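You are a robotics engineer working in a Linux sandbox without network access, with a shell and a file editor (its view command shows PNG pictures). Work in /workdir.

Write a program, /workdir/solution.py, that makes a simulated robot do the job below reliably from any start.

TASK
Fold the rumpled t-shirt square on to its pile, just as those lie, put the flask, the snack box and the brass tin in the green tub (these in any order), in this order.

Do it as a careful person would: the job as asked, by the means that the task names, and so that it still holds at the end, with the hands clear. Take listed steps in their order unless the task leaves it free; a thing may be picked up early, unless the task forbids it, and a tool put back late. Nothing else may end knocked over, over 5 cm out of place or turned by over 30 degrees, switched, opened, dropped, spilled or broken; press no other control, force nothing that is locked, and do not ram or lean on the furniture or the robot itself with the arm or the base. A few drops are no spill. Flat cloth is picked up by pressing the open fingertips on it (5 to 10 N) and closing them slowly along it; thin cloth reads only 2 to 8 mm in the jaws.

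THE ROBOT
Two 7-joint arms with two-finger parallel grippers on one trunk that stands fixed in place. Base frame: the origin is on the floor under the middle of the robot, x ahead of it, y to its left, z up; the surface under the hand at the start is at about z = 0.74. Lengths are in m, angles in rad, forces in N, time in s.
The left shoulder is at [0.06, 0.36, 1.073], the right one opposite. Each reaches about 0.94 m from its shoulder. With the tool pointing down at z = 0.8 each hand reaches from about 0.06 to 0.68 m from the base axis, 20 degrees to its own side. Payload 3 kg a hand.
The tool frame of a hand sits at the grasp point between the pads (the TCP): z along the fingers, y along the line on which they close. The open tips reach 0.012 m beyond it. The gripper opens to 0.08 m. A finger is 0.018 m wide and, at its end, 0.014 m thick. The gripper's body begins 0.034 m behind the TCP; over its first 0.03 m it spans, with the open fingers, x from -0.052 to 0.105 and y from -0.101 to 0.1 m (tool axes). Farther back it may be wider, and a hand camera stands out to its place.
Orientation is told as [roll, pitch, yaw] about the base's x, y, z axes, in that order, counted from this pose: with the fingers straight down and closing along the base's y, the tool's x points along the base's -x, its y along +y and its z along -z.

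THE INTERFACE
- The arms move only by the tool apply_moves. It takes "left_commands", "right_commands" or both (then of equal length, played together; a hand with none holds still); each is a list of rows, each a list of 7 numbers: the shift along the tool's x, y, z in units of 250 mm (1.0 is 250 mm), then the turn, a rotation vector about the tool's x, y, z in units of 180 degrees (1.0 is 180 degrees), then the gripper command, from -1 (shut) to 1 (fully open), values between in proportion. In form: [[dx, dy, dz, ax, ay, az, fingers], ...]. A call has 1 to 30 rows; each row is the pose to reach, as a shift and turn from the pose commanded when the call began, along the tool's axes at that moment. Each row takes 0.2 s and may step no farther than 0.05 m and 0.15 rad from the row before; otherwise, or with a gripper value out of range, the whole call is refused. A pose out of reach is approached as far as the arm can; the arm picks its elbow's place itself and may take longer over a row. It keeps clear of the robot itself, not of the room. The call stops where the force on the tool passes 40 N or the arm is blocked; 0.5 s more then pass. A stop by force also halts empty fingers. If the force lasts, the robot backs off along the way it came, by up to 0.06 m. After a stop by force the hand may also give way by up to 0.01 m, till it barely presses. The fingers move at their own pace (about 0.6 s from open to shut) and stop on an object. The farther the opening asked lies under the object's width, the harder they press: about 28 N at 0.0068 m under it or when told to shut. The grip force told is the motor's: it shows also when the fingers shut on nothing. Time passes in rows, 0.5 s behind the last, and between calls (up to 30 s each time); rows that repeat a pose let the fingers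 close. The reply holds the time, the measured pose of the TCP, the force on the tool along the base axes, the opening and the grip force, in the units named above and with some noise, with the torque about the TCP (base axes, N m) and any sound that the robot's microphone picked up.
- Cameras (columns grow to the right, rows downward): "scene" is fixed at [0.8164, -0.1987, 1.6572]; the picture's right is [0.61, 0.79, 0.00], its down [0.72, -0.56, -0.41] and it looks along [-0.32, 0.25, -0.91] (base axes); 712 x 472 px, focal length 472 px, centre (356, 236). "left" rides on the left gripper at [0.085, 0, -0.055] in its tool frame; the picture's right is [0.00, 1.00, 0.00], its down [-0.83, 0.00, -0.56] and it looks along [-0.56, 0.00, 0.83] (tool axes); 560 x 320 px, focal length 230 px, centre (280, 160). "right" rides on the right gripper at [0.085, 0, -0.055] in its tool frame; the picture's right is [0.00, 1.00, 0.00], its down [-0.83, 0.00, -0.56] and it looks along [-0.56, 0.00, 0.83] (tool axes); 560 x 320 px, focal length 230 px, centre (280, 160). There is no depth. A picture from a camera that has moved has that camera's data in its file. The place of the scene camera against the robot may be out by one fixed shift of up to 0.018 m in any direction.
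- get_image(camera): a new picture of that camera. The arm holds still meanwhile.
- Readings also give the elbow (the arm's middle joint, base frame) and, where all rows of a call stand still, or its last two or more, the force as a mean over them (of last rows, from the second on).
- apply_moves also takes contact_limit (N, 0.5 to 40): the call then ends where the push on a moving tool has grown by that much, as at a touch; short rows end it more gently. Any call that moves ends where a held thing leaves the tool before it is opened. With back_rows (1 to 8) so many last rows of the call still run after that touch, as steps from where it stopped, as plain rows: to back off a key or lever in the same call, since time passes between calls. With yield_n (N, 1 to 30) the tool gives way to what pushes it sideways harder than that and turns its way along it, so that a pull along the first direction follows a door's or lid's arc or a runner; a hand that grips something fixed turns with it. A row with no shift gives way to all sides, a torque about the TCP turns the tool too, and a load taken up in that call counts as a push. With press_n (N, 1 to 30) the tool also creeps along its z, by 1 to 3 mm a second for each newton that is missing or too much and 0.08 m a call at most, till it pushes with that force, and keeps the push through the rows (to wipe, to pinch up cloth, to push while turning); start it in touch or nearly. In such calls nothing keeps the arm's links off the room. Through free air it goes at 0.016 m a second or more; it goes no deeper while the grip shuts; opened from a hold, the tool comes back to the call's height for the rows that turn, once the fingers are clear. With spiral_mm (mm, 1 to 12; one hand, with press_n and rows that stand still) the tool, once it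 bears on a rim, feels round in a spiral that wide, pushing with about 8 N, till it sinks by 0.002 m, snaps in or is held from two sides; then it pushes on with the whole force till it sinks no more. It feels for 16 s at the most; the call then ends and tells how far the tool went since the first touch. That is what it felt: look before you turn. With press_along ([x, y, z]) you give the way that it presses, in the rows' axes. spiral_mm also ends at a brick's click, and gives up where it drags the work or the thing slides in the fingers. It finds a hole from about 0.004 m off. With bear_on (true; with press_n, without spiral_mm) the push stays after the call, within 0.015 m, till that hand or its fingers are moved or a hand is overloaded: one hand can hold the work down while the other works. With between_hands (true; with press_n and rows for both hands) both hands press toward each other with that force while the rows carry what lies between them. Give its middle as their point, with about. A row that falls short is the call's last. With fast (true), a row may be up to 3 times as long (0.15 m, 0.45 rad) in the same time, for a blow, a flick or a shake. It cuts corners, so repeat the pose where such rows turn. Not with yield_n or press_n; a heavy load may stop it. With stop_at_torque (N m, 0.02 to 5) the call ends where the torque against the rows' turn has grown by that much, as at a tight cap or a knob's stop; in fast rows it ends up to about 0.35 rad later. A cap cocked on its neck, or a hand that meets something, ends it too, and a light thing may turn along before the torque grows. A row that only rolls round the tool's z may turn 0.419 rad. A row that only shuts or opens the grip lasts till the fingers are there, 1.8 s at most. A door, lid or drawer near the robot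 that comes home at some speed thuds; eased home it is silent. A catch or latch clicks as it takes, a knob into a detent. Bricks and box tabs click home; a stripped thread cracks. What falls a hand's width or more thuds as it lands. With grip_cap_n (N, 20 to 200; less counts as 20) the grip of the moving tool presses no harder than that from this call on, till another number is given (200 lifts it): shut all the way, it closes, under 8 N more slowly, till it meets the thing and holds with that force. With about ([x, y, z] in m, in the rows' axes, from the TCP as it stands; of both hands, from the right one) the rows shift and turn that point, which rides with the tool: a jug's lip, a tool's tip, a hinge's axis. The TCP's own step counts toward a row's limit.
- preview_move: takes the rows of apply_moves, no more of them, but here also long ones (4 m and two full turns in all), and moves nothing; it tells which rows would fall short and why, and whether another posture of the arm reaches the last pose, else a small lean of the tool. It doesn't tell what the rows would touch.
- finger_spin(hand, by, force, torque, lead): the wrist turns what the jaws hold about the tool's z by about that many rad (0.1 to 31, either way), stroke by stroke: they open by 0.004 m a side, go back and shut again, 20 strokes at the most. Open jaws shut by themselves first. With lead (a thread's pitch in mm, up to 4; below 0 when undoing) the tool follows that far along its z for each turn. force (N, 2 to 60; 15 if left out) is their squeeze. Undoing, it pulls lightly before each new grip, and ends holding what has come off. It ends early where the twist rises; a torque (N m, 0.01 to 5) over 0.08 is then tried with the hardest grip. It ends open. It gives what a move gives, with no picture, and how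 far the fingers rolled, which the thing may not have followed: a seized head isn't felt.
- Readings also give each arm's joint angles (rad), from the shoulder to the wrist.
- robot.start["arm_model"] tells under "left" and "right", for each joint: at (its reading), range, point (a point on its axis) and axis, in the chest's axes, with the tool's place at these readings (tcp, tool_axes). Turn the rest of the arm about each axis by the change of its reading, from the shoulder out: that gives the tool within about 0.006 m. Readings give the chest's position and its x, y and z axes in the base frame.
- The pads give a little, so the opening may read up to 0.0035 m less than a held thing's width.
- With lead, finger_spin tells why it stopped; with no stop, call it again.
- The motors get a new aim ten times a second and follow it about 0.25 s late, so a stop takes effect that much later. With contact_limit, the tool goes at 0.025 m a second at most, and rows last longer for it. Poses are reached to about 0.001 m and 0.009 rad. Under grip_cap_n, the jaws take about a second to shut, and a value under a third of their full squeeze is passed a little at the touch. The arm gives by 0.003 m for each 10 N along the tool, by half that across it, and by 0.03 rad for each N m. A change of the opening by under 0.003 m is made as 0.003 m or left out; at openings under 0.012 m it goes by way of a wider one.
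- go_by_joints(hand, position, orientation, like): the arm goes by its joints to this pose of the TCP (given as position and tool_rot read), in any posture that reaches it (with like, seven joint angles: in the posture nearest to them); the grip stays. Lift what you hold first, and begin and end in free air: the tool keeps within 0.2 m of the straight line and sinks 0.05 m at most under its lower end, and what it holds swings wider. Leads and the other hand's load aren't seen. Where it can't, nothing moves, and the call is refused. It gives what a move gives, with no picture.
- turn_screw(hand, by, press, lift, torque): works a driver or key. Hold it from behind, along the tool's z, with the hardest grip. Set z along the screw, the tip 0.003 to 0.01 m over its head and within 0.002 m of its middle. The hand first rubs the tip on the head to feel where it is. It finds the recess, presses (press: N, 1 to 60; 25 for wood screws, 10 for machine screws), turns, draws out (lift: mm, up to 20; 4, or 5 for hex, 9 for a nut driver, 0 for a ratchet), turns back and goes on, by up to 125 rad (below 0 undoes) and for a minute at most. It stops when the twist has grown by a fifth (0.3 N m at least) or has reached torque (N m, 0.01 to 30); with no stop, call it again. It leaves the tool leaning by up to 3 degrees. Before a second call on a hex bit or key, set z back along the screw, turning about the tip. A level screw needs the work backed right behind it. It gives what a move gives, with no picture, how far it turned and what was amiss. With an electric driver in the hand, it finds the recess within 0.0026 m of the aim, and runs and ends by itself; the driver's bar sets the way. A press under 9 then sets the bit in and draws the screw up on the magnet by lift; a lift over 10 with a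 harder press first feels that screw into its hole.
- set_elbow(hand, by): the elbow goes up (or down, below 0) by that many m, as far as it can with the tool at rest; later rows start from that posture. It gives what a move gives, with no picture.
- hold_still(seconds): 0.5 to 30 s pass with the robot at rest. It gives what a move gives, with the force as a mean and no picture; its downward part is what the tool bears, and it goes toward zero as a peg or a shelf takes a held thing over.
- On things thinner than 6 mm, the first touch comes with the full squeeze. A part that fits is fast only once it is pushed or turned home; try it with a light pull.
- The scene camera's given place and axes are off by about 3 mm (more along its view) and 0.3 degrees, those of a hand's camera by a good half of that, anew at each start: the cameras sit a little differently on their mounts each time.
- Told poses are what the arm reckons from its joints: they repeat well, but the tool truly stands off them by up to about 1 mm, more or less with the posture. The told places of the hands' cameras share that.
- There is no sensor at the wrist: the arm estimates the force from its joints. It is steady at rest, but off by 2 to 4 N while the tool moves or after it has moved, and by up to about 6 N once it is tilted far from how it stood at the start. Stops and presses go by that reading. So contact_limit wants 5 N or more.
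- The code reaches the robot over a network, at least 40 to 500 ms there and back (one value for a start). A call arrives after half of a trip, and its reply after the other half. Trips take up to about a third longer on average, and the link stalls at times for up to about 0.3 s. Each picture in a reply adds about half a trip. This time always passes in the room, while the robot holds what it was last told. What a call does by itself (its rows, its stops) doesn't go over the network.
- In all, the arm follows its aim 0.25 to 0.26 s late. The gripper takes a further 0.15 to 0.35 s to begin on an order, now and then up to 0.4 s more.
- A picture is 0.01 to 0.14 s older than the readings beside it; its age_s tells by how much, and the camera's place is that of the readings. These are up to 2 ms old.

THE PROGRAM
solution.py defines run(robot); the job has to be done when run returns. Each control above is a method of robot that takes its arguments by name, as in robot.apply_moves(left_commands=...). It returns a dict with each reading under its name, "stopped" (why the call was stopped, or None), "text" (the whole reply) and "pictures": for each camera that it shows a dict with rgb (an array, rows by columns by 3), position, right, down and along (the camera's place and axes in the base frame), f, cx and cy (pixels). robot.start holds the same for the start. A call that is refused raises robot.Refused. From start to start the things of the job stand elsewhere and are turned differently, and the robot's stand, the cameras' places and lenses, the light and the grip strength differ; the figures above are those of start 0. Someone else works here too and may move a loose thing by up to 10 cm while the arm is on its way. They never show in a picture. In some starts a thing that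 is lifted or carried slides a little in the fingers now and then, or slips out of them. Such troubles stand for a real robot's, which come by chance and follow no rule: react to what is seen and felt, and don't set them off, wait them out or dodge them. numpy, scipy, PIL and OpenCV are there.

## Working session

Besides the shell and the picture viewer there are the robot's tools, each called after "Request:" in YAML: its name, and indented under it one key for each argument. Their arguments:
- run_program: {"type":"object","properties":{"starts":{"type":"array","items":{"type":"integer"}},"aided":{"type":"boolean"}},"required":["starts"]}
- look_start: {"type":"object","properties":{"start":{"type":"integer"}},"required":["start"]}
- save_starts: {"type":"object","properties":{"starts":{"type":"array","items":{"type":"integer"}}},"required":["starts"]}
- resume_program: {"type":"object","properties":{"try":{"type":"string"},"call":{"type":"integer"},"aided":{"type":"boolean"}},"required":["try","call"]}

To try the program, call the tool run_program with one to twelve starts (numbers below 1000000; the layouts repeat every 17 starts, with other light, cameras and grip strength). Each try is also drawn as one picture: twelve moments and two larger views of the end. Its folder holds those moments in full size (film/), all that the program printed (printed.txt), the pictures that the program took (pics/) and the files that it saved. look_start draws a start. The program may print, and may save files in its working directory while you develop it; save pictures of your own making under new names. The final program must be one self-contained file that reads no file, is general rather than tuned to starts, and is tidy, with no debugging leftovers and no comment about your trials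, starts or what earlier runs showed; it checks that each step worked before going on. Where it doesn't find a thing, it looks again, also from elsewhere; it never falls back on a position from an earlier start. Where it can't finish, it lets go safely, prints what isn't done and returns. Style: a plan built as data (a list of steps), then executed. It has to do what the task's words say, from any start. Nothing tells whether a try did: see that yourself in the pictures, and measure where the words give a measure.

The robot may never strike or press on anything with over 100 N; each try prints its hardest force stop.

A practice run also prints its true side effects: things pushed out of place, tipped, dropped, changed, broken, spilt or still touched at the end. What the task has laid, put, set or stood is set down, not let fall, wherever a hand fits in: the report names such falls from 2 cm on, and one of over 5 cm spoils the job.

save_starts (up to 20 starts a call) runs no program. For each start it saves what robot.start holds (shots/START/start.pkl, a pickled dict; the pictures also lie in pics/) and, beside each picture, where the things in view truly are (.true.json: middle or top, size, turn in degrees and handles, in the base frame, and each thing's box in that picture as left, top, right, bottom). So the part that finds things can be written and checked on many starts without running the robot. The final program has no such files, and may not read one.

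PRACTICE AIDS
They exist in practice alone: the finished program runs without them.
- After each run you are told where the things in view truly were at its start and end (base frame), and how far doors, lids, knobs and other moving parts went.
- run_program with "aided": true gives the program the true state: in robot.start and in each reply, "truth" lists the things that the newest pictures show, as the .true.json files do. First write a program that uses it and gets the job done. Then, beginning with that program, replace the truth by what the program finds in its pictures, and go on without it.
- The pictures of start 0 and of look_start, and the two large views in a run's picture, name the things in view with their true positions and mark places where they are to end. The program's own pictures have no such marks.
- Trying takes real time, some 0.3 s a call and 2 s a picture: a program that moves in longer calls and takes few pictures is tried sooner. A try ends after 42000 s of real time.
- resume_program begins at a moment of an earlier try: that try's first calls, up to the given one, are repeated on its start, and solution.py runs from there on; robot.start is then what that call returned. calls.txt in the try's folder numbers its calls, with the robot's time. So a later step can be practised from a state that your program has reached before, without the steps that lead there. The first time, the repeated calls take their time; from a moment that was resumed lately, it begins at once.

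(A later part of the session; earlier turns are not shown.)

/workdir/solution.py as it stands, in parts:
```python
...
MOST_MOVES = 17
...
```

```bash
cd /workdir; cp -r src dev/old/src_028
sed -n '/^class Shirt/,$p' solution.py; python3 - <<'E'
import ast,builtins,re
s=open('/workdir/solution.py').read(); t=ast.parse(s)
names=set(re.findall(r'\w+',s))
# names defined but used once only
from collections import Counter
c=Counter(re.findall(r'\w+',s))
for n in ast.walk(t):
    if isinstance(n,(ast.FunctionDef,ast.ClassDef)) and c[n.name]==1: print('unused',n.name)
    if isinstance(n,ast.Name) and isinstance(n.ctx,ast.Store) and c[n.id]==1: print('unused var',n.id)
import symtable
def walk(tb,g):
    for sy in tb.get_symbols():
        if sy.is_global() and sy.is_referenced() and sy.get_name() not in g and not hasattr(builtins,sy.get_name()): print('undefined',sy.get_name(),tb.get_name())
    for ch in tb.get_children(): walk(ch,g)
top=symtable.symtable(s,'s','exec'); walk(top,{x.get_name() for x in top.get_symbols() if x.is_assigned() or x.is_imported() or x.is_namespace()})
E
```

```text
class Shirt:
    """The shirt: what it looks like now, and the moves that take it a stage on."""

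    def __init__(self, rig, bench):
        self.rig, self.bench, self.cloth = rig, bench, Cloth(rig)
        self.sight = self.close_up = None
        self.moves_left = MOST_MOVES

    def take_in(self, pictures):
        shadows = []
        for name, picture in itertools.product(("pile", "brass tin"), pictures):
            box, top = self.rig.obstacles[name]
            eye, rim = np.array(picture["position"]), box.rim(0.016)
            raised = eye[:2] + (rim - eye[:2]) * (eye[2] - TABLE) / (eye[2] - top)
            shadows.append(cv2.convexHull(np.vstack([rim, raised]).astype(np.float32))[:, 0])
        self.sight = Sight(pictures, self.bench.low + 0.005, self.bench.high, shadows)
        if self.sight.area > 0.005:
            self.bench.shirt = self.sight.extent()
        return self.sight.whole

    def find(self):
        if not self.take_in(self.bench.overview):
            self.search()

    def search(self):
        if not self.take_in(self.bench.look_over()):
            self.take_in(self.bench.look_over(-0.12) + self.bench.look_over(0.12))
        if self.sight.area < 0.005:
            raise Trouble("the shirt is not to be seen")

    def look(self):
        centre, _, sides = self.bench.shirt
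        close = np.clip(1.45 * max(sides), 0.35, 0.44)
        for offsets, height in (([0.0], close), ([-0.14, 0.14], 0.5)):
            if self.take_in(self.rig.look_down(centre + np.outer(offsets, [1, 0]), height)):
                return
        self.search()

    def face_up(self, lie):
        """The lie, set right by the collar, if the collar's front shows; else None."""
        self.close_up, = self.rig.look_down([lie.place([0, 0.03])], 0.303)
        contrast, neck = find_collar(self.close_up, lie, TABLE + 0.003)
        return lie._replace(neck=neck) if contrast > FRONT_SHOWS else None

    def prepare(self, candidates, skews=(0.0,)):
        """The best of the candidates. The shirt is looked for next where that one lays it."""
        choice, lay = self.cloth.best(candidates, skews)
        if choice:
            middle = np.mean([lay.track[1][:2], lay.track[-1][:2]], axis=0)
            self.bench.shirt = Box(middle, 0.0, (0.3, 0.3))
        return choice, lay

    def along_table(self, forward, drop):
        """The lay, toward the robot or away from it, of cloth that hangs by `drop`."""
        near, back = self.bench.low[0], -np.cos(forward)
        end = max(0.41, near + 0.045) if back > 0 else max(0.79, near + 0.42)
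        start = np.clip(end + back * (drop + 0.11), *HAND_RANGE)
        return Lay(QUARTER, forward, 0.4, [(x, -0.02, height, laid) for x, height, laid in (
            (np.clip(start, 0.5, 0.66), drop + 0.04, 0), (start, drop + 0.03, 0),
            (end + back * 0.1, 0.08, 0.3), (end, 0.012, 1))])

    def hang_and_spread(self):
        """Hang the shirt by a sleeve, take the other one too, and lay out what hangs between."""
        lay = self.along_table(np.pi, 0.33)
        up = lay._replace(upright=0.5, track=[(*(HANG + [0, 0.22, 0]), 0)] + lay.track)
        grips = [Grip(self.sight.foothold(tip, direction), direction + np.pi, direction,
                      CORNER_PINCH, -0.22)
                 for tip, direction in self.sight.cuffs()[:2] + self.sight.tips()]
        choice, _ = self.prepare([(9 * rank, [grip], up) for rank, grip in enumerate(grips)], SKEWS)
        if not choice:
            raise Trouble("no corner of the shirt is in reach")
        if self.cloth.lift(choice, CORNER_PINCH):
            hands = HANDS if self.cloth.catch(lay) else ("right",)
            aim = self.rig.aim
            half = np.clip(length(aim["left"][:3] - aim["right"][:3]) - 0.01, 0.2, 0.5) / 2
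            if "left" not in hands:
                self.rig.go_home(["left"])
            layings = {hand: self.cloth.laying(hand, lay, SIDE[hand] * half, aim[hand][3], 0.15)
                       for hand in hands}
            self.cloth.lay(layings, 0.04)

    def spread_by(self, corners, closings, drop, turn_over=None):
        """Lift the shirt by two corners and lay it out. False if the arms cannot do that."""
        ends = [self.sight.foothold(corner, closing) for corner, closing in zip(corners, closings)]
        span, axis = length(ends[0] - ends[1]) + 0.004, bearing(ends[0] - ends[1])
        body_side = np.sign((self.sight.points.mean(axis=0) - ends[0]) @ unit(axis - QUARTER))
        candidates = []
        for sense, forward in itertools.product((1, -1), (np.pi, 0.0)):
            grips = [Grip(xy, axis + np.pi * (1 - k), closing, CORNER_PINCH,
                          sense * span * (0.5 - k))
                     for k, (xy, closing) in enumerate(zip(ends, closings))]
            if turn_over in (None, sense * body_side * np.cos(forward) > 0):
                candidates.append((abs(wrap(axis - sense * QUARTER)) + 5 * (forward == 0), grips,
                                   self.along_table(forward, drop)))
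        choice, _ = self.prepare(candidates, SKEWS[:3])
        if choice:
            self.cloth.handle(choice, CORNER_PINCH, 0.04)
        return bool(choice)

    def spread_by_hem(self, corners, turn_over=None):
        closing = bearing(corners[0] - corners[1]) + QUARTER
        return self.spread_by(corners, [closing, closing], LENGTH - 0.01, turn_over)

    def spread_by_sleeves(self):
        """After a lay by a sleeve and a hem corner, the other sleeve shows its cuff."""
        tips = self.sight.tips(2.2)
        for cuff in self.sight.cuffs()[:2] if tips else []:
            other = max(tips, key=lambda tip: length(tip[0] - cuff[0]))
            if cuff[0][0] > other[0][0] + 0.1 and length(other[0] - cuff[0]) > 0.38:
                return self.spread_by(*zip(cuff, other), 0.33)
        return False

    def double(self, lie):
        """Lift the flat shirt by its middle line and lay it doubled, the collar's half on top."""
        marks = [lie.place([side * (HALF_WIDTH - 0.011), CREASE]) for side in (1, -1)]
        ends = [self.sight.foothold(mark, lie.heading, 0.022, 6) for mark in marks]
        span = length(ends[0] - ends[1]) + 0.003
        grips = [Grip(xy, lie.heading + side * QUARTER, lie.heading, FLAT_PINCH, side * span / 2)
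                 for side, xy in zip((1, -1), ends)]
        candidates = []
        for shift in (0.0, -0.03, 0.03, -0.055, -0.075):
            x, y = max(0.56, self.bench.low[0] + 0.2) + shift, PILE_STAND.centre[1] + 0.165 + CREASE
            track = [(x, y - short, height, laid) for short, height, laid in DOUBLING]
            candidates.append((30 * abs(shift), grips, Lay(0.0, QUARTER, 1.0, track)))
        choice, _ = self.prepare(candidates)
        if choice:
            self.cloth.handle(choice, FLAT_PINCH, 0.03)
        return bool(choice)

    def spread_and_double(self):
        """Work on the shirt, whatever it looks like, until it lies doubled with its front up."""
        moves = ["none"]
        while True:
            self.look()
            if moves[-1] == "double":
                lie, match = self.sight.fit(DOUBLED)
                limit = SMOOTH_DOUBLED * moves.count("double")
                if (match > DOUBLED_ENOUGH and self.face_up(lie)
                        and pleats(self.close_up, lie, TABLE, 0.11) < limit):
                    return
            if not self.moves_left:
                raise Trouble("the shirt could not be spread")
            self.moves_left -= 1
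            moves.append(self.next_move(moves[-1]))

    def next_move(self, last):
        """Make the most telling move that the shirt's state allows, and tell which it was."""
        lie, match = self.sight.fit(FLAT)
        if match > FLAT_ENOUGH:
            front = self.face_up(lie)
            if front and self.double(front):
                return "double"
            hem = lie.place([[HALF_WIDTH, LENGTH], [-HALF_WIDTH, LENGTH]])
            if self.spread_by_hem(hem, not front):
                return "hem"
        elif last != "hem":
            hem = self.sight.hem()
            if hem is not None and any(self.spread_by_hem(hem, over) for over in (False, True)):
                return "hem"
            if last == "hang" and self.spread_by_sleeves():
                return "sleeves"
        self.hang_and_spread()
        return "hang"

    def fold_onto_pile(self):
        """Lift the doubled shirt by one side's fold line and lay it on the pile in a Z.

        The far side comes down first, the middle is laid back over it, and the side that hangs
        from the hands goes under last.
        """
        self.look()
        lie, match = self.sight.fit(DOUBLED)
        front = self.face_up(lie)
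        if match < DOUBLED_ENOUGH or not front:
            raise Trouble("the shirt no longer lies doubled")
        across = unit(lie.heading + QUARTER)
        lie = lie._replace(neck=lie.neck + across * ((front.neck - lie.neck) @ across))
        pile, top = self.rig.obstacles["pile"]
        middle, closing = lie.place([0, CREASE / 2]), lie.heading + QUARTER
        candidates = []
        for side in (1, -1):
            marks = [lie.place([side * (SIDE_FOLD - FOLD_ROLL), down]) for down in (0.048, CREASE)]
            ends = [self.sight.foothold(mark, closing, 0.024, 6) for mark in marks]
            grips = [Grip(xy, lie.heading + np.pi * k, closing, DEEP_PINCH,
                          (middle - xy) @ unit(lie.heading)) for k, xy in enumerate(ends)]
            forward = pile.heading + side * QUARTER
            track = [(*(pile.centre - (SIDE_FOLD + past) * unit(forward)), top - TABLE + up, laid)
                     for past, up, laid in FOLDING]
            candidates.append((0.0, grips, Lay(pile.heading, forward, 0.9, track)))
        choice, _ = self.prepare(candidates)
        if not choice or not self.cloth.handle(choice, DEEP_PINCH, 0.028):
            raise Trouble("the shirt was not laid on the pile")
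        self.bench.shirt = None
        self.bench.note("pile", pile, FOLDED_TOP - KINDS["pile"].height)

    def check_fold(self):
        """The shirt has to keep within the pile's outline and show its collar in the middle."""
        pile = self.bench.things["pile"]
        picture, = self.rig.look_down([pile.centre], 0.42, period=QUARTER)
        outlines = [on_plane(picture, outline, FOLDED_TOP)
                    for outline in whole_blobs(picture, "yellow")]
        outline = max(outlines, key=len, default=np.zeros((1, 2)))
        if pile.gap(outline).max() > 0.02 or np.ptp(outline, axis=0).min() < SIDE_FOLD:
            raise Trouble("the shirt sticks out over the pile")
        lie = lie_on(pile)
        contrast, neck = find_collar(picture, lie, FOLDED_TOP)
        if contrast < FRONT_SHOWS or abs((neck - lie.neck) @ unit(pile.heading + QUARTER)) > 0.024:
            raise Trouble("the collar does not show in the middle")
        if pleats(picture, lie, FOLDED_TOP, 0.075) > SMOOTH_FOLDED:
            raise Trouble("the shirt is not smooth")

    def take_off_pile(self):
        """Draw the shirt off the fetched pile to the left, to begin anew."""
        pile = self.bench.things["pile"]
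        if length(pile.centre - PILE_STAND.centre) > 0.12:
            return
        self.bench.note("pile", pile)
        self.take_in(self.bench.look_over())
        spots, pinch = [pile.centre], PILE_PINCH
        if self.sight.area > 0.008:
            if pile.gap(self.sight.points).min() > 0.04 or self.sight.fit(DOUBLED)[1] > FLAT_ENOUGH:
                return
            tips = sorted((tip for tip, _ in self.sight.tips()), key=pile.gap, reverse=True)
            spots, pinch = [self.sight.foothold(tip, QUARTER) for tip in tips[:3]], CORNER_PINCH
        x = max(0.46, self.bench.low[0] + 0.12)
        track = [(x + 0.08, 0.17, 0.42, 0), (x + 0.08, 0.17, 0.25, 0), (x, 0.17, 0.03, 1)]
        lay = Lay(QUARTER, np.pi, 0.9, track)
        candidates = [(0.0, [Grip(xy, QUARTER, QUARTER, pinch, -0.001)], lay) for xy in spots]
        choice, _ = self.prepare(candidates, SKEWS)
        if choice:
            self.cloth.handle(choice, pinch, 0.04)


# ---------------------------------------------------------------------------------------------
# The plan.
# ---------------------------------------------------------------------------------------------

# needs: the step that has to have worked before this one is tried
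# remedy: what is done after a failure, before the step is tried anew
Step = namedtuple("Step", "title actions needs remedy", defaults=("look over the table", ()))
ROUNDS = 3


def make_plan(bench, shirt):
    return [
        Step("look over the table", [bench.survey, shirt.find], needs=None),
        Step("make room", [bench.clear_room]),
        Step("fold the shirt on to the pile",
             [shirt.spread_and_double, bench.fetch_pile, shirt.fold_onto_pile, shirt.check_fold],
             needs="make room", remedy=[shirt.take_off_pile, bench.put_pile_back]),
        Step("put the pile back", [bench.put_pile_back]),
        Step("put the tub back", [bench.put_tub_back]),
        Step("put the snack box in the tub", [partial(bench.put_in_tub, "snack box")]),
        Step("put the brass tin in the tub", [partial(bench.put_in_tub, "brass tin")]),
        Step("put the flask in the tub", [partial(bench.put_in_tub, "flask")]),
        Step("take the hands away", [bench.rig.go_home], needs=None),
    ]


def carry_out(step, failures, give_up):
    """Do a step, after its remedy anew if it fails. Tells what went wrong in the end, or None."""
    trouble = None
    for _ in range(ROUNDS if step.remedy else 1):
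        try:
            for action in [*step.remedy, *step.actions] if trouble else step.actions:
                action()
            return None
        except failures as failure:
            trouble = failure
            give_up()
    return trouble


def run(robot):
    rig = Rig(robot)
    bench = Bench(rig)
    shirt = Shirt(rig, bench)
    done = {None}
    for step in make_plan(bench, shirt):
        if step.needs in done:
            trouble = carry_out(step, (Trouble, robot.Refused, ValueError), shirt.cloth.give_up)
        else:
            trouble = f"'{step.needs}' has to come first"
        if trouble:
            print(f"Not done: {step.title} ({trouble})")
        else:
            done.add(step.title)
unused run
```

Request:
run_program:
  starts: [192,193,194,195,196,197,198,199,200,201,202,203]
  aided: false

```text
start 192: the program ran to its end; ended at 834 s after 374 calls; force stops 0; side effects: none; picture: runs/029_start192/film.png
truly, at the start (base frame, m): yellow t-shirt middle [0.497, -0.245, 0.766], its own corners (two of the hem, then the upper outer ends) [[0.515, -0.251, 0.741], [0.479, -0.194, 0.741], [0.456, -0.159, 0.745], [0.565, -0.317, 0.741]], the middle of its top edge [0.493, -0.13, 0.741], 24% lying open; flask middle [0.333, 0.144, 0.807], turned 19.0 degrees; school basket top [0.487, 0.232, 0.745], turned 4.0 degrees; snack box middle [0.389, -0.044, 0.758], turned -123.0 degrees; brass tin middle [0.733, -0.047, 0.762], turned -88.0 degrees; green tub middle [0.487, 0.232, 0.765], turned 4.0 degrees; folded yellow t-shirt middle [0.491, -0.555, 0.771], turned -89.0 degrees; folded yellow t-shirt middle [0.49, -0.563, 0.75], turned -91.0 degrees
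truly, at the end (base frame, m): yellow t-shirt middle [0.483, -0.549, 0.796], its own corners (two of the hem, then the upper outer ends) [[0.577, -0.526, 0.783], [0.582, -0.572, 0.783], [0.504, -0.496, 0.783], [0.512, -0.584, 0.802]], the middle of its top edge [0.585, -0.553, 0.791], 26% lying open; flask middle [0.531, 0.184, 0.812], turned 33.0 degrees; school basket top [0.493, 0.231, 0.745], turned 4.0 degrees; snack box middle [0.522, 0.263, 0.763], turned -86.0 degrees; brass tin middle [0.458, 0.196, 0.767], turned -163.0 degrees; green tub middle [0.493, 0.231, 0.765], turned 4.0 degrees; folded yellow t-shirt middle [0.486, -0.55, 0.771], turned -90.0 degrees; folded yellow t-shirt middle [0.487, -0.553, 0.75], turned -91.0 degrees

start 193: the program ran to its end; ended at 1096 s after 462 calls; force stops 0; side effects: none; picture: runs/029_start193/film.png
truly, at the start (base frame, m): yellow t-shirt middle [0.496, -0.408, 0.766], its own corners (two of the hem, then the upper outer ends) [[0.513, -0.417, 0.741], [0.486, -0.355, 0.741], [0.469, -0.317, 0.745], [0.553, -0.489, 0.741]], the middle of its top edge [0.51, -0.294, 0.741], 24% lying open; flask middle [0.439, 0.141, 0.807], turned 67.0 degrees; school basket top [0.547, -0.11, 0.745], turned -69.0 degrees; snack box middle [0.546, 0.118, 0.758], turned 142.0 degrees; brass tin middle [0.836, -0.016, 0.762], turned 65.0 degrees; green tub middle [0.547, -0.11, 0.765], turned -69.0 degrees
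truly, at the end (base frame, m): flask middle [0.583, -0.059, 0.812], turned 73.0 degrees; school basket top [0.548, -0.11, 0.745], turned -69.0 degrees; snack box middle [0.511, -0.101, 0.763], turned -159.0 degrees; brass tin middle [0.594, -0.14, 0.767], turned 10.0 degrees; green tub middle [0.548, -0.11, 0.765], turned -69.0 degrees

start 194: the program ran to its end; ended at 1108 s after 397 calls; force stops 0; side effects: none; picture: runs/029_start194/film.png
truly, at the start (base frame, m): yellow t-shirt middle [0.443, -0.406, 0.766], its own corners (two of the hem, then the upper outer ends) [[0.461, -0.411, 0.741], [0.422, -0.357, 0.741], [0.397, -0.323, 0.745], [0.515, -0.474, 0.741]], the middle of its top edge [0.432, -0.292, 0.741], 24% lying open; flask middle [0.398, 0.18, 0.807], turned 69.0 degrees; school basket top [0.431, 0.002, 0.745], turned 168.0 degrees; snack box middle [0.313, -0.227, 0.758], turned -90.0 degrees; brass tin middle [0.65, -0.012, 0.762], turned 97.0 degrees; green tub middle [0.431, 0.002, 0.765], turned 168.0 degrees; folded yellow t-shirt middle [0.441, -0.705, 0.771], turned -89.0 degrees; folded yellow t-shirt middle [0.44, -0.713, 0.75], turned -91.0 degrees
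truly, at the end (base frame, m): flask middle [0.408, 0.057, 0.812], turned 63.0 degrees; school basket top [0.433, 0.001, 0.745], turned 168.0 degrees; snack box middle [0.4, -0.026, 0.763], turned 78.0 degrees; brass tin middle [0.477, 0.022, 0.767], turned 166.0 degrees; green tub middle [0.433, 0.001, 0.765], turned 168.0 degrees

start 195: the program ran to its end; ended at 1054 s after 407 calls; force stops 0; side effects: none; picture: runs/029_start195/film.png
truly, at the start (base frame, m): yellow t-shirt middle [0.41, -0.21, 0.766], its own corners (two of the hem, then the upper outer ends) [[0.427, -0.218, 0.741], [0.398, -0.158, 0.741], [0.38, -0.12, 0.745], [0.469, -0.289, 0.741]], the middle of its top edge [0.42, -0.095, 0.741], 24% lying open; flask middle [0.569, -0.049, 0.807], turned -75.0 degrees; school basket top [0.495, 0.155, 0.745], turned 8.0 degrees; snack box middle [0.292, -0.015, 0.758], turned 82.0 degrees; brass tin middle [0.656, -0.074, 0.762], turned 96.0 degrees; green tub middle [0.495, 0.155, 0.765], turned 8.0 degrees; folded yellow t-shirt middle [0.441, -0.605, 0.771], turned -89.0 degrees; folded yellow t-shirt middle [0.44, -0.613, 0.75], turned -91.0 degrees
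truly, at the end (base frame, m): flask middle [0.536, 0.11, 0.812], turned -61.0 degrees; school basket top [0.494, 0.154, 0.745], turned 8.0 degrees; snack box middle [0.515, 0.191, 0.763], turned 98.0 degrees; brass tin middle [0.454, 0.119, 0.767], turned 104.0 degrees; green tub middle [0.494, 0.154, 0.765], turned 8.0 degrees

start 196: the program ran to its end; ended at 1178 s after 460 calls; force stops 0; side effects: none; picture: runs/029_start196/film.png
truly, at the start (base frame, m): yellow t-shirt middle [0.547, -0.424, 0.766], its own corners (two of the hem, then the upper outer ends) [[0.564, -0.432, 0.741], [0.535, -0.371, 0.741], [0.516, -0.334, 0.745], [0.607, -0.503, 0.741]], the middle of its top edge [0.556, -0.309, 0.741], 24% lying open; flask middle [0.546, -0.174, 0.807], turned -6.0 degrees; school basket top [0.416, 0.075, 0.745], turned 171.0 degrees; snack box middle [0.347, -0.253, 0.758], turned 57.0 degrees; brass tin middle [0.644, -0.095, 0.762], turned 102.0 degrees; green tub middle [0.416, 0.075, 0.765], turned 171.0 degrees
truly, at the end (base frame, m): yellow t-shirt middle [0.488, -0.751, 0.796], its own corners (two of the hem, then the upper outer ends) [[0.588, -0.729, 0.783], [0.546, -0.747, 0.784], [0.511, -0.697, 0.783], [0.507, -0.775, 0.796]], the middle of its top edge [0.597, -0.75, 0.786], 27% lying open; flask middle [0.394, 0.127, 0.812], turned -10.0 degrees; school basket top [0.417, 0.072, 0.745], turned 171.0 degrees; snack box middle [0.391, 0.044, 0.763], turned 81.0 degrees; brass tin middle [0.463, 0.093, 0.767], turned 90.0 degrees

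start 197: the program ran to its end; ended at 898 s after 369 calls; force stops 0; side effects: none; picture: runs/029_start197/film.png
truly, at the start (base frame, m): yellow t-shirt middle [0.582, -0.363, 0.766], its own corners (two of the hem, then the upper outer ends) [[0.6, -0.369, 0.741], [0.563, -0.313, 0.741], [0.54, -0.277, 0.745], [0.651, -0.434, 0.741]], the middle of its top edge [0.577, -0.248, 0.741], 24% lying open; flask middle [0.431, 0.264, 0.807], turned -178.0 degrees; school basket top [0.584, -0.006, 0.745], turned 21.0 degrees; snack box middle [0.375, -0.066, 0.758], turned -18.0 degrees; brass tin middle [0.862, -0.048, 0.762], turned 168.0 degrees; green tub middle [0.584, -0.006, 0.765], turned 21.0 degrees
truly, at the end (base frame, m): yellow t-shirt middle [0.536, -0.65, 0.795], its own corners (two of the hem, then the upper outer ends) [[0.628, -0.652, 0.783], [0.625, -0.684, 0.783], [0.553, -0.608, 0.783], [0.581, -0.688, 0.801]], the middle of its top edge [0.644, -0.64, 0.787], 26% lying open; flask middle [0.637, -0.039, 0.812], turned -179.0 degrees; school basket top [0.585, -0.006, 0.745], turned 21.0 degrees; snack box middle [0.597, 0.036, 0.763], turned -69.0 degrees; brass tin middle [0.553, -0.049, 0.767], turned 83.0 degrees; green tub middle [0.585, -0.006, 0.765], turned 21.0 degrees

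start 198: the program ran to its end; ended at 1017 s after 417 calls; force stops 0; side effects: none; picture: runs/029_start198/film.png
truly, at the start (base frame, m): yellow t-shirt middle [0.653, -0.319, 0.766], its own corners (two of the hem, then the upper outer ends) [[0.672, -0.32, 0.741], [0.621, -0.276, 0.741], [0.589, -0.249, 0.745], [0.739, -0.367, 0.741]], the middle of its top edge [0.615, -0.21, 0.741], 24% lying open; flask middle [0.411, -0.135, 0.807], turned 118.0 degrees; school basket top [0.604, 0.049, 0.745], turned -84.0 degrees; snack box middle [0.416, -0.008, 0.758], turned 171.0 degrees; brass tin middle [0.834, -0.154, 0.762], turned -19.0 degrees; green tub middle [0.604, 0.049, 0.765], turned -84.0 degrees; folded yellow t-shirt middle [0.591, -0.705, 0.771], turned -89.0 degrees; folded yellow t-shirt middle [0.59, -0.714, 0.75], turned -91.0 degrees
truly, at the end (base frame, m): yellow t-shirt middle [0.589, -0.698, 0.8], its own corners (two of the hem, then the upper outer ends) [[0.616, -0.654, 0.794], [0.658, -0.696, 0.783], [0.599, -0.66, 0.783], [0.592, -0.708, 0.799]], the middle of its top edge [0.7, -0.71, 0.783], 27% lying open; flask middle [0.648, 0.088, 0.812], turned 82.0 degrees; school basket top [0.602, 0.049, 0.745], turned -83.0 degrees; snack box middle [0.564, 0.074, 0.763], turned -173.0 degrees; brass tin middle [0.636, 0.01, 0.767], turned -8.0 degrees; green tub middle [0.602, 0.049, 0.765], turned -83.0 degrees

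start 199: the program ran to its end; ended at 1247 s after 449 calls; force stops 0; side effects: none; picture: runs/029_start199/film.png
truly, at the start (base frame, m): yellow t-shirt middle [0.482, -0.397, 0.766], its own corners (two of the hem, then the upper outer ends) [[0.498, -0.408, 0.741], [0.478, -0.344, 0.741], [0.465, -0.304, 0.745], [0.53, -0.484, 0.741]], the middle of its top edge [0.509, -0.285, 0.741], 24% lying open; flask middle [0.326, -0.249, 0.807], turned 26.0 degrees; school basket top [0.435, 0.178, 0.745], turned 36.0 degrees; snack box middle [0.544, -0.064, 0.758], turned 108.0 degrees; brass tin middle [0.364, -0.154, 0.762], turned 177.0 degrees; green tub middle [0.435, 0.178, 0.765], turned 36.0 degrees; folded yellow t-shirt middle [0.491, -0.705, 0.771], turned -89.0 degrees
truly, at the end (base frame, m): yellow t-shirt middle [0.483, -0.703, 0.796], its own corners (two of the hem, then the upper outer ends) [[0.572, -0.672, 0.783], [0.56, -0.718, 0.793], [0.515, -0.663, 0.783], [0.517, -0.732, 0.795]], the middle of its top edge [0.594, -0.697, 0.786], 27% lying open; flask middle [0.494, 0.153, 0.812], turned 92.0 degrees; school basket top [0.436, 0.174, 0.745], turned 36.0 degrees; snack box middle [0.436, 0.215, 0.763], turned 126.0 degrees; brass tin middle [0.42, 0.125, 0.767], turned -106.0 degrees; green tub middle [0.436, 0.174, 0.765], turned 36.0 degrees; folded yellow t-shirt middle [0.49, -0.7, 0.771], turned -89.0 degrees

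start 200: the program ran to its end; ended at 897 s after 372 calls; force stops 0; side effects: none; picture: runs/029_start200/film.png
truly, at the start (base frame, m): yellow t-shirt middle [0.545, -0.273, 0.766], its own corners (two of the hem, then the upper outer ends) [[0.559, -0.285, 0.741], [0.548, -0.219, 0.741], [0.541, -0.178, 0.745], [0.58, -0.365, 0.741]], the middle of its top edge [0.586, -0.165, 0.741], 24% lying open; flask middle [0.521, -0.096, 0.807], turned -171.0 degrees; school basket top [0.504, 0.211, 0.745], turned -28.0 degrees; snack box middle [0.35, -0.061, 0.758], turned 126.0 degrees; brass tin middle [0.695, 0.068, 0.762], turned -139.0 degrees; green tub middle [0.504, 0.211, 0.765], turned -28.0 degrees; folded yellow t-shirt middle [0.491, -0.605, 0.771], turned -89.0 degrees; folded yellow t-shirt middle [0.49, -0.613, 0.75], turned -91.0 degrees
truly, at the end (base frame, m): yellow t-shirt middle [0.477, -0.595, 0.796], its own corners (two of the hem, then the upper outer ends) [[0.56, -0.576, 0.783], [0.567, -0.615, 0.783], [0.509, -0.538, 0.783], [0.502, -0.628, 0.802]], the middle of its top edge [0.584, -0.587, 0.787], 25% lying open; flask middle [0.494, 0.271, 0.812], turned -172.0 degrees; school basket top [0.506, 0.209, 0.745], turned -28.0 degrees; snack box middle [0.468, 0.191, 0.763], turned 62.0 degrees; brass tin middle [0.556, 0.217, 0.767], turned -134.0 degrees; green tub middle [0.506, 0.209, 0.765], turned -28.0 degrees; folded yellow t-shirt middle [0.479, -0.6, 0.771], turned -89.0 degrees; folded yellow t-shirt middle [0.48, -0.602, 0.75], turned -92.0 degrees

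start 201: the program ran to its end; ended at 1767 s after 709 calls; force stops 0; side effects: none; picture: runs/029_start201/film.png
truly, at the start (base frame, m): yellow t-shirt middle [0.495, -0.291, 0.766], its own corners (two of the hem, then the upper outer ends) [[0.512, -0.299, 0.741], [0.48, -0.24, 0.741], [0.46, -0.203, 0.745], [0.558, -0.367, 0.741]], the middle of its top edge [0.498, -0.176, 0.741], 24% lying open; flask middle [0.366, 0.088, 0.807], turned -38.0 degrees; school basket top [0.536, 0.027, 0.745], turned -178.0 degrees; snack box middle [0.443, 0.259, 0.758], turned -164.0 degrees; brass tin middle [0.727, 0.161, 0.762], turned -166.0 degrees; green tub middle [0.536, 0.027, 0.765], turned -178.0 degrees
truly, at the end (base frame, m): flask middle [0.573, -0.021, 0.812], turned -57.0 degrees; school basket top [0.535, 0.029, 0.745], turned -178.0 degrees; snack box middle [0.561, 0.063, 0.763], turned -88.0 degrees; brass tin middle [0.494, -0.002, 0.767], turned -165.0 degrees; green tub middle [0.535, 0.029, 0.765], turned -178.0 degrees

start 202: the program ran to its end; ended at 874 s after 380 calls; force stops 0; side effects: none; picture: runs/029_start202/film.png
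truly, at the start (base frame, m): yellow t-shirt middle [0.472, -0.487, 0.766], its own corners (two of the hem, then the upper outer ends) [[0.49, -0.492, 0.741], [0.453, -0.437, 0.741], [0.429, -0.402, 0.745], [0.542, -0.557, 0.741]], the middle of its top edge [0.466, -0.372, 0.741], 24% lying open; flask middle [0.409, 0.043, 0.807], turned 23.0 degrees; school basket top [0.643, -0.147, 0.745], turned -67.0 degrees; snack box middle [0.319, -0.224, 0.758], turned -173.0 degrees; brass tin middle [0.758, 0.016, 0.762], turned 85.0 degrees
truly, at the end (base frame, m): yellow t-shirt middle [0.481, -0.749, 0.796], its own corners (two of the hem, then the upper outer ends) [[0.567, -0.745, 0.783], [0.579, -0.771, 0.783], [0.51, -0.706, 0.784], [0.509, -0.796, 0.798]], the middle of its top edge [0.587, -0.743, 0.787], 26% lying open; flask middle [0.679, -0.097, 0.812], turned 28.0 degrees; school basket top [0.644, -0.15, 0.745], turned -68.0 degrees; snack box middle [0.607, -0.138, 0.763], turned -157.0 degrees; brass tin middle [0.688, -0.175, 0.767], turned 67.0 degrees; green tub middle [0.644, -0.15, 0.765], turned -68.0 degrees

start 203: the program ran to its end; ended at 1028 s after 439 calls; force stops 0; side effects: none; picture: runs/029_start203/film.png
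truly, at the start (base frame, m): yellow t-shirt middle [0.568, -0.167, 0.766], its own corners (two of the hem, then the upper outer ends) [[0.582, -0.179, 0.741], [0.569, -0.113, 0.741], [0.56, -0.072, 0.745], [0.606, -0.258, 0.741]], the middle of its top edge [0.605, -0.058, 0.741], 24% lying open; flask middle [0.465, 0.322, 0.807], turned -146.0 degrees; school basket top [0.609, 0.123, 0.745], turned 22.0 degrees; snack box middle [0.414, 0.128, 0.758], turned -132.0 degrees; brass tin middle [0.815, 0.121, 0.762], turned -67.0 degrees; green tub middle [0.609, 0.123, 0.765], turned 22.0 degrees
truly, at the end (base frame, m): yellow t-shirt middle [0.582, -0.55, 0.796], its own corners (two of the hem, then the upper outer ends) [[0.672, -0.563, 0.783], [0.684, -0.615, 0.783], [0.602, -0.53, 0.783], [0.622, -0.586, 0.787]], the middle of its top edge [0.685, -0.536, 0.792], 28% lying open; flask middle [0.662, 0.091, 0.812], turned -152.0 degrees; school basket top [0.61, 0.123, 0.745], turned 22.0 degrees; snack box middle [0.625, 0.164, 0.763], turned -68.0 degrees; brass tin middle [0.585, 0.082, 0.767], turned -80.0 degrees; folded yellow t-shirt middle [0.587, -0.549, 0.771], turned -91.0 degrees; folded yellow t-shirt middle [0.589, -0.552, 0.75], turned -92.0 degrees; green tub middle [0.61, 0.123, 0.765], turned 22.0 degrees
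```

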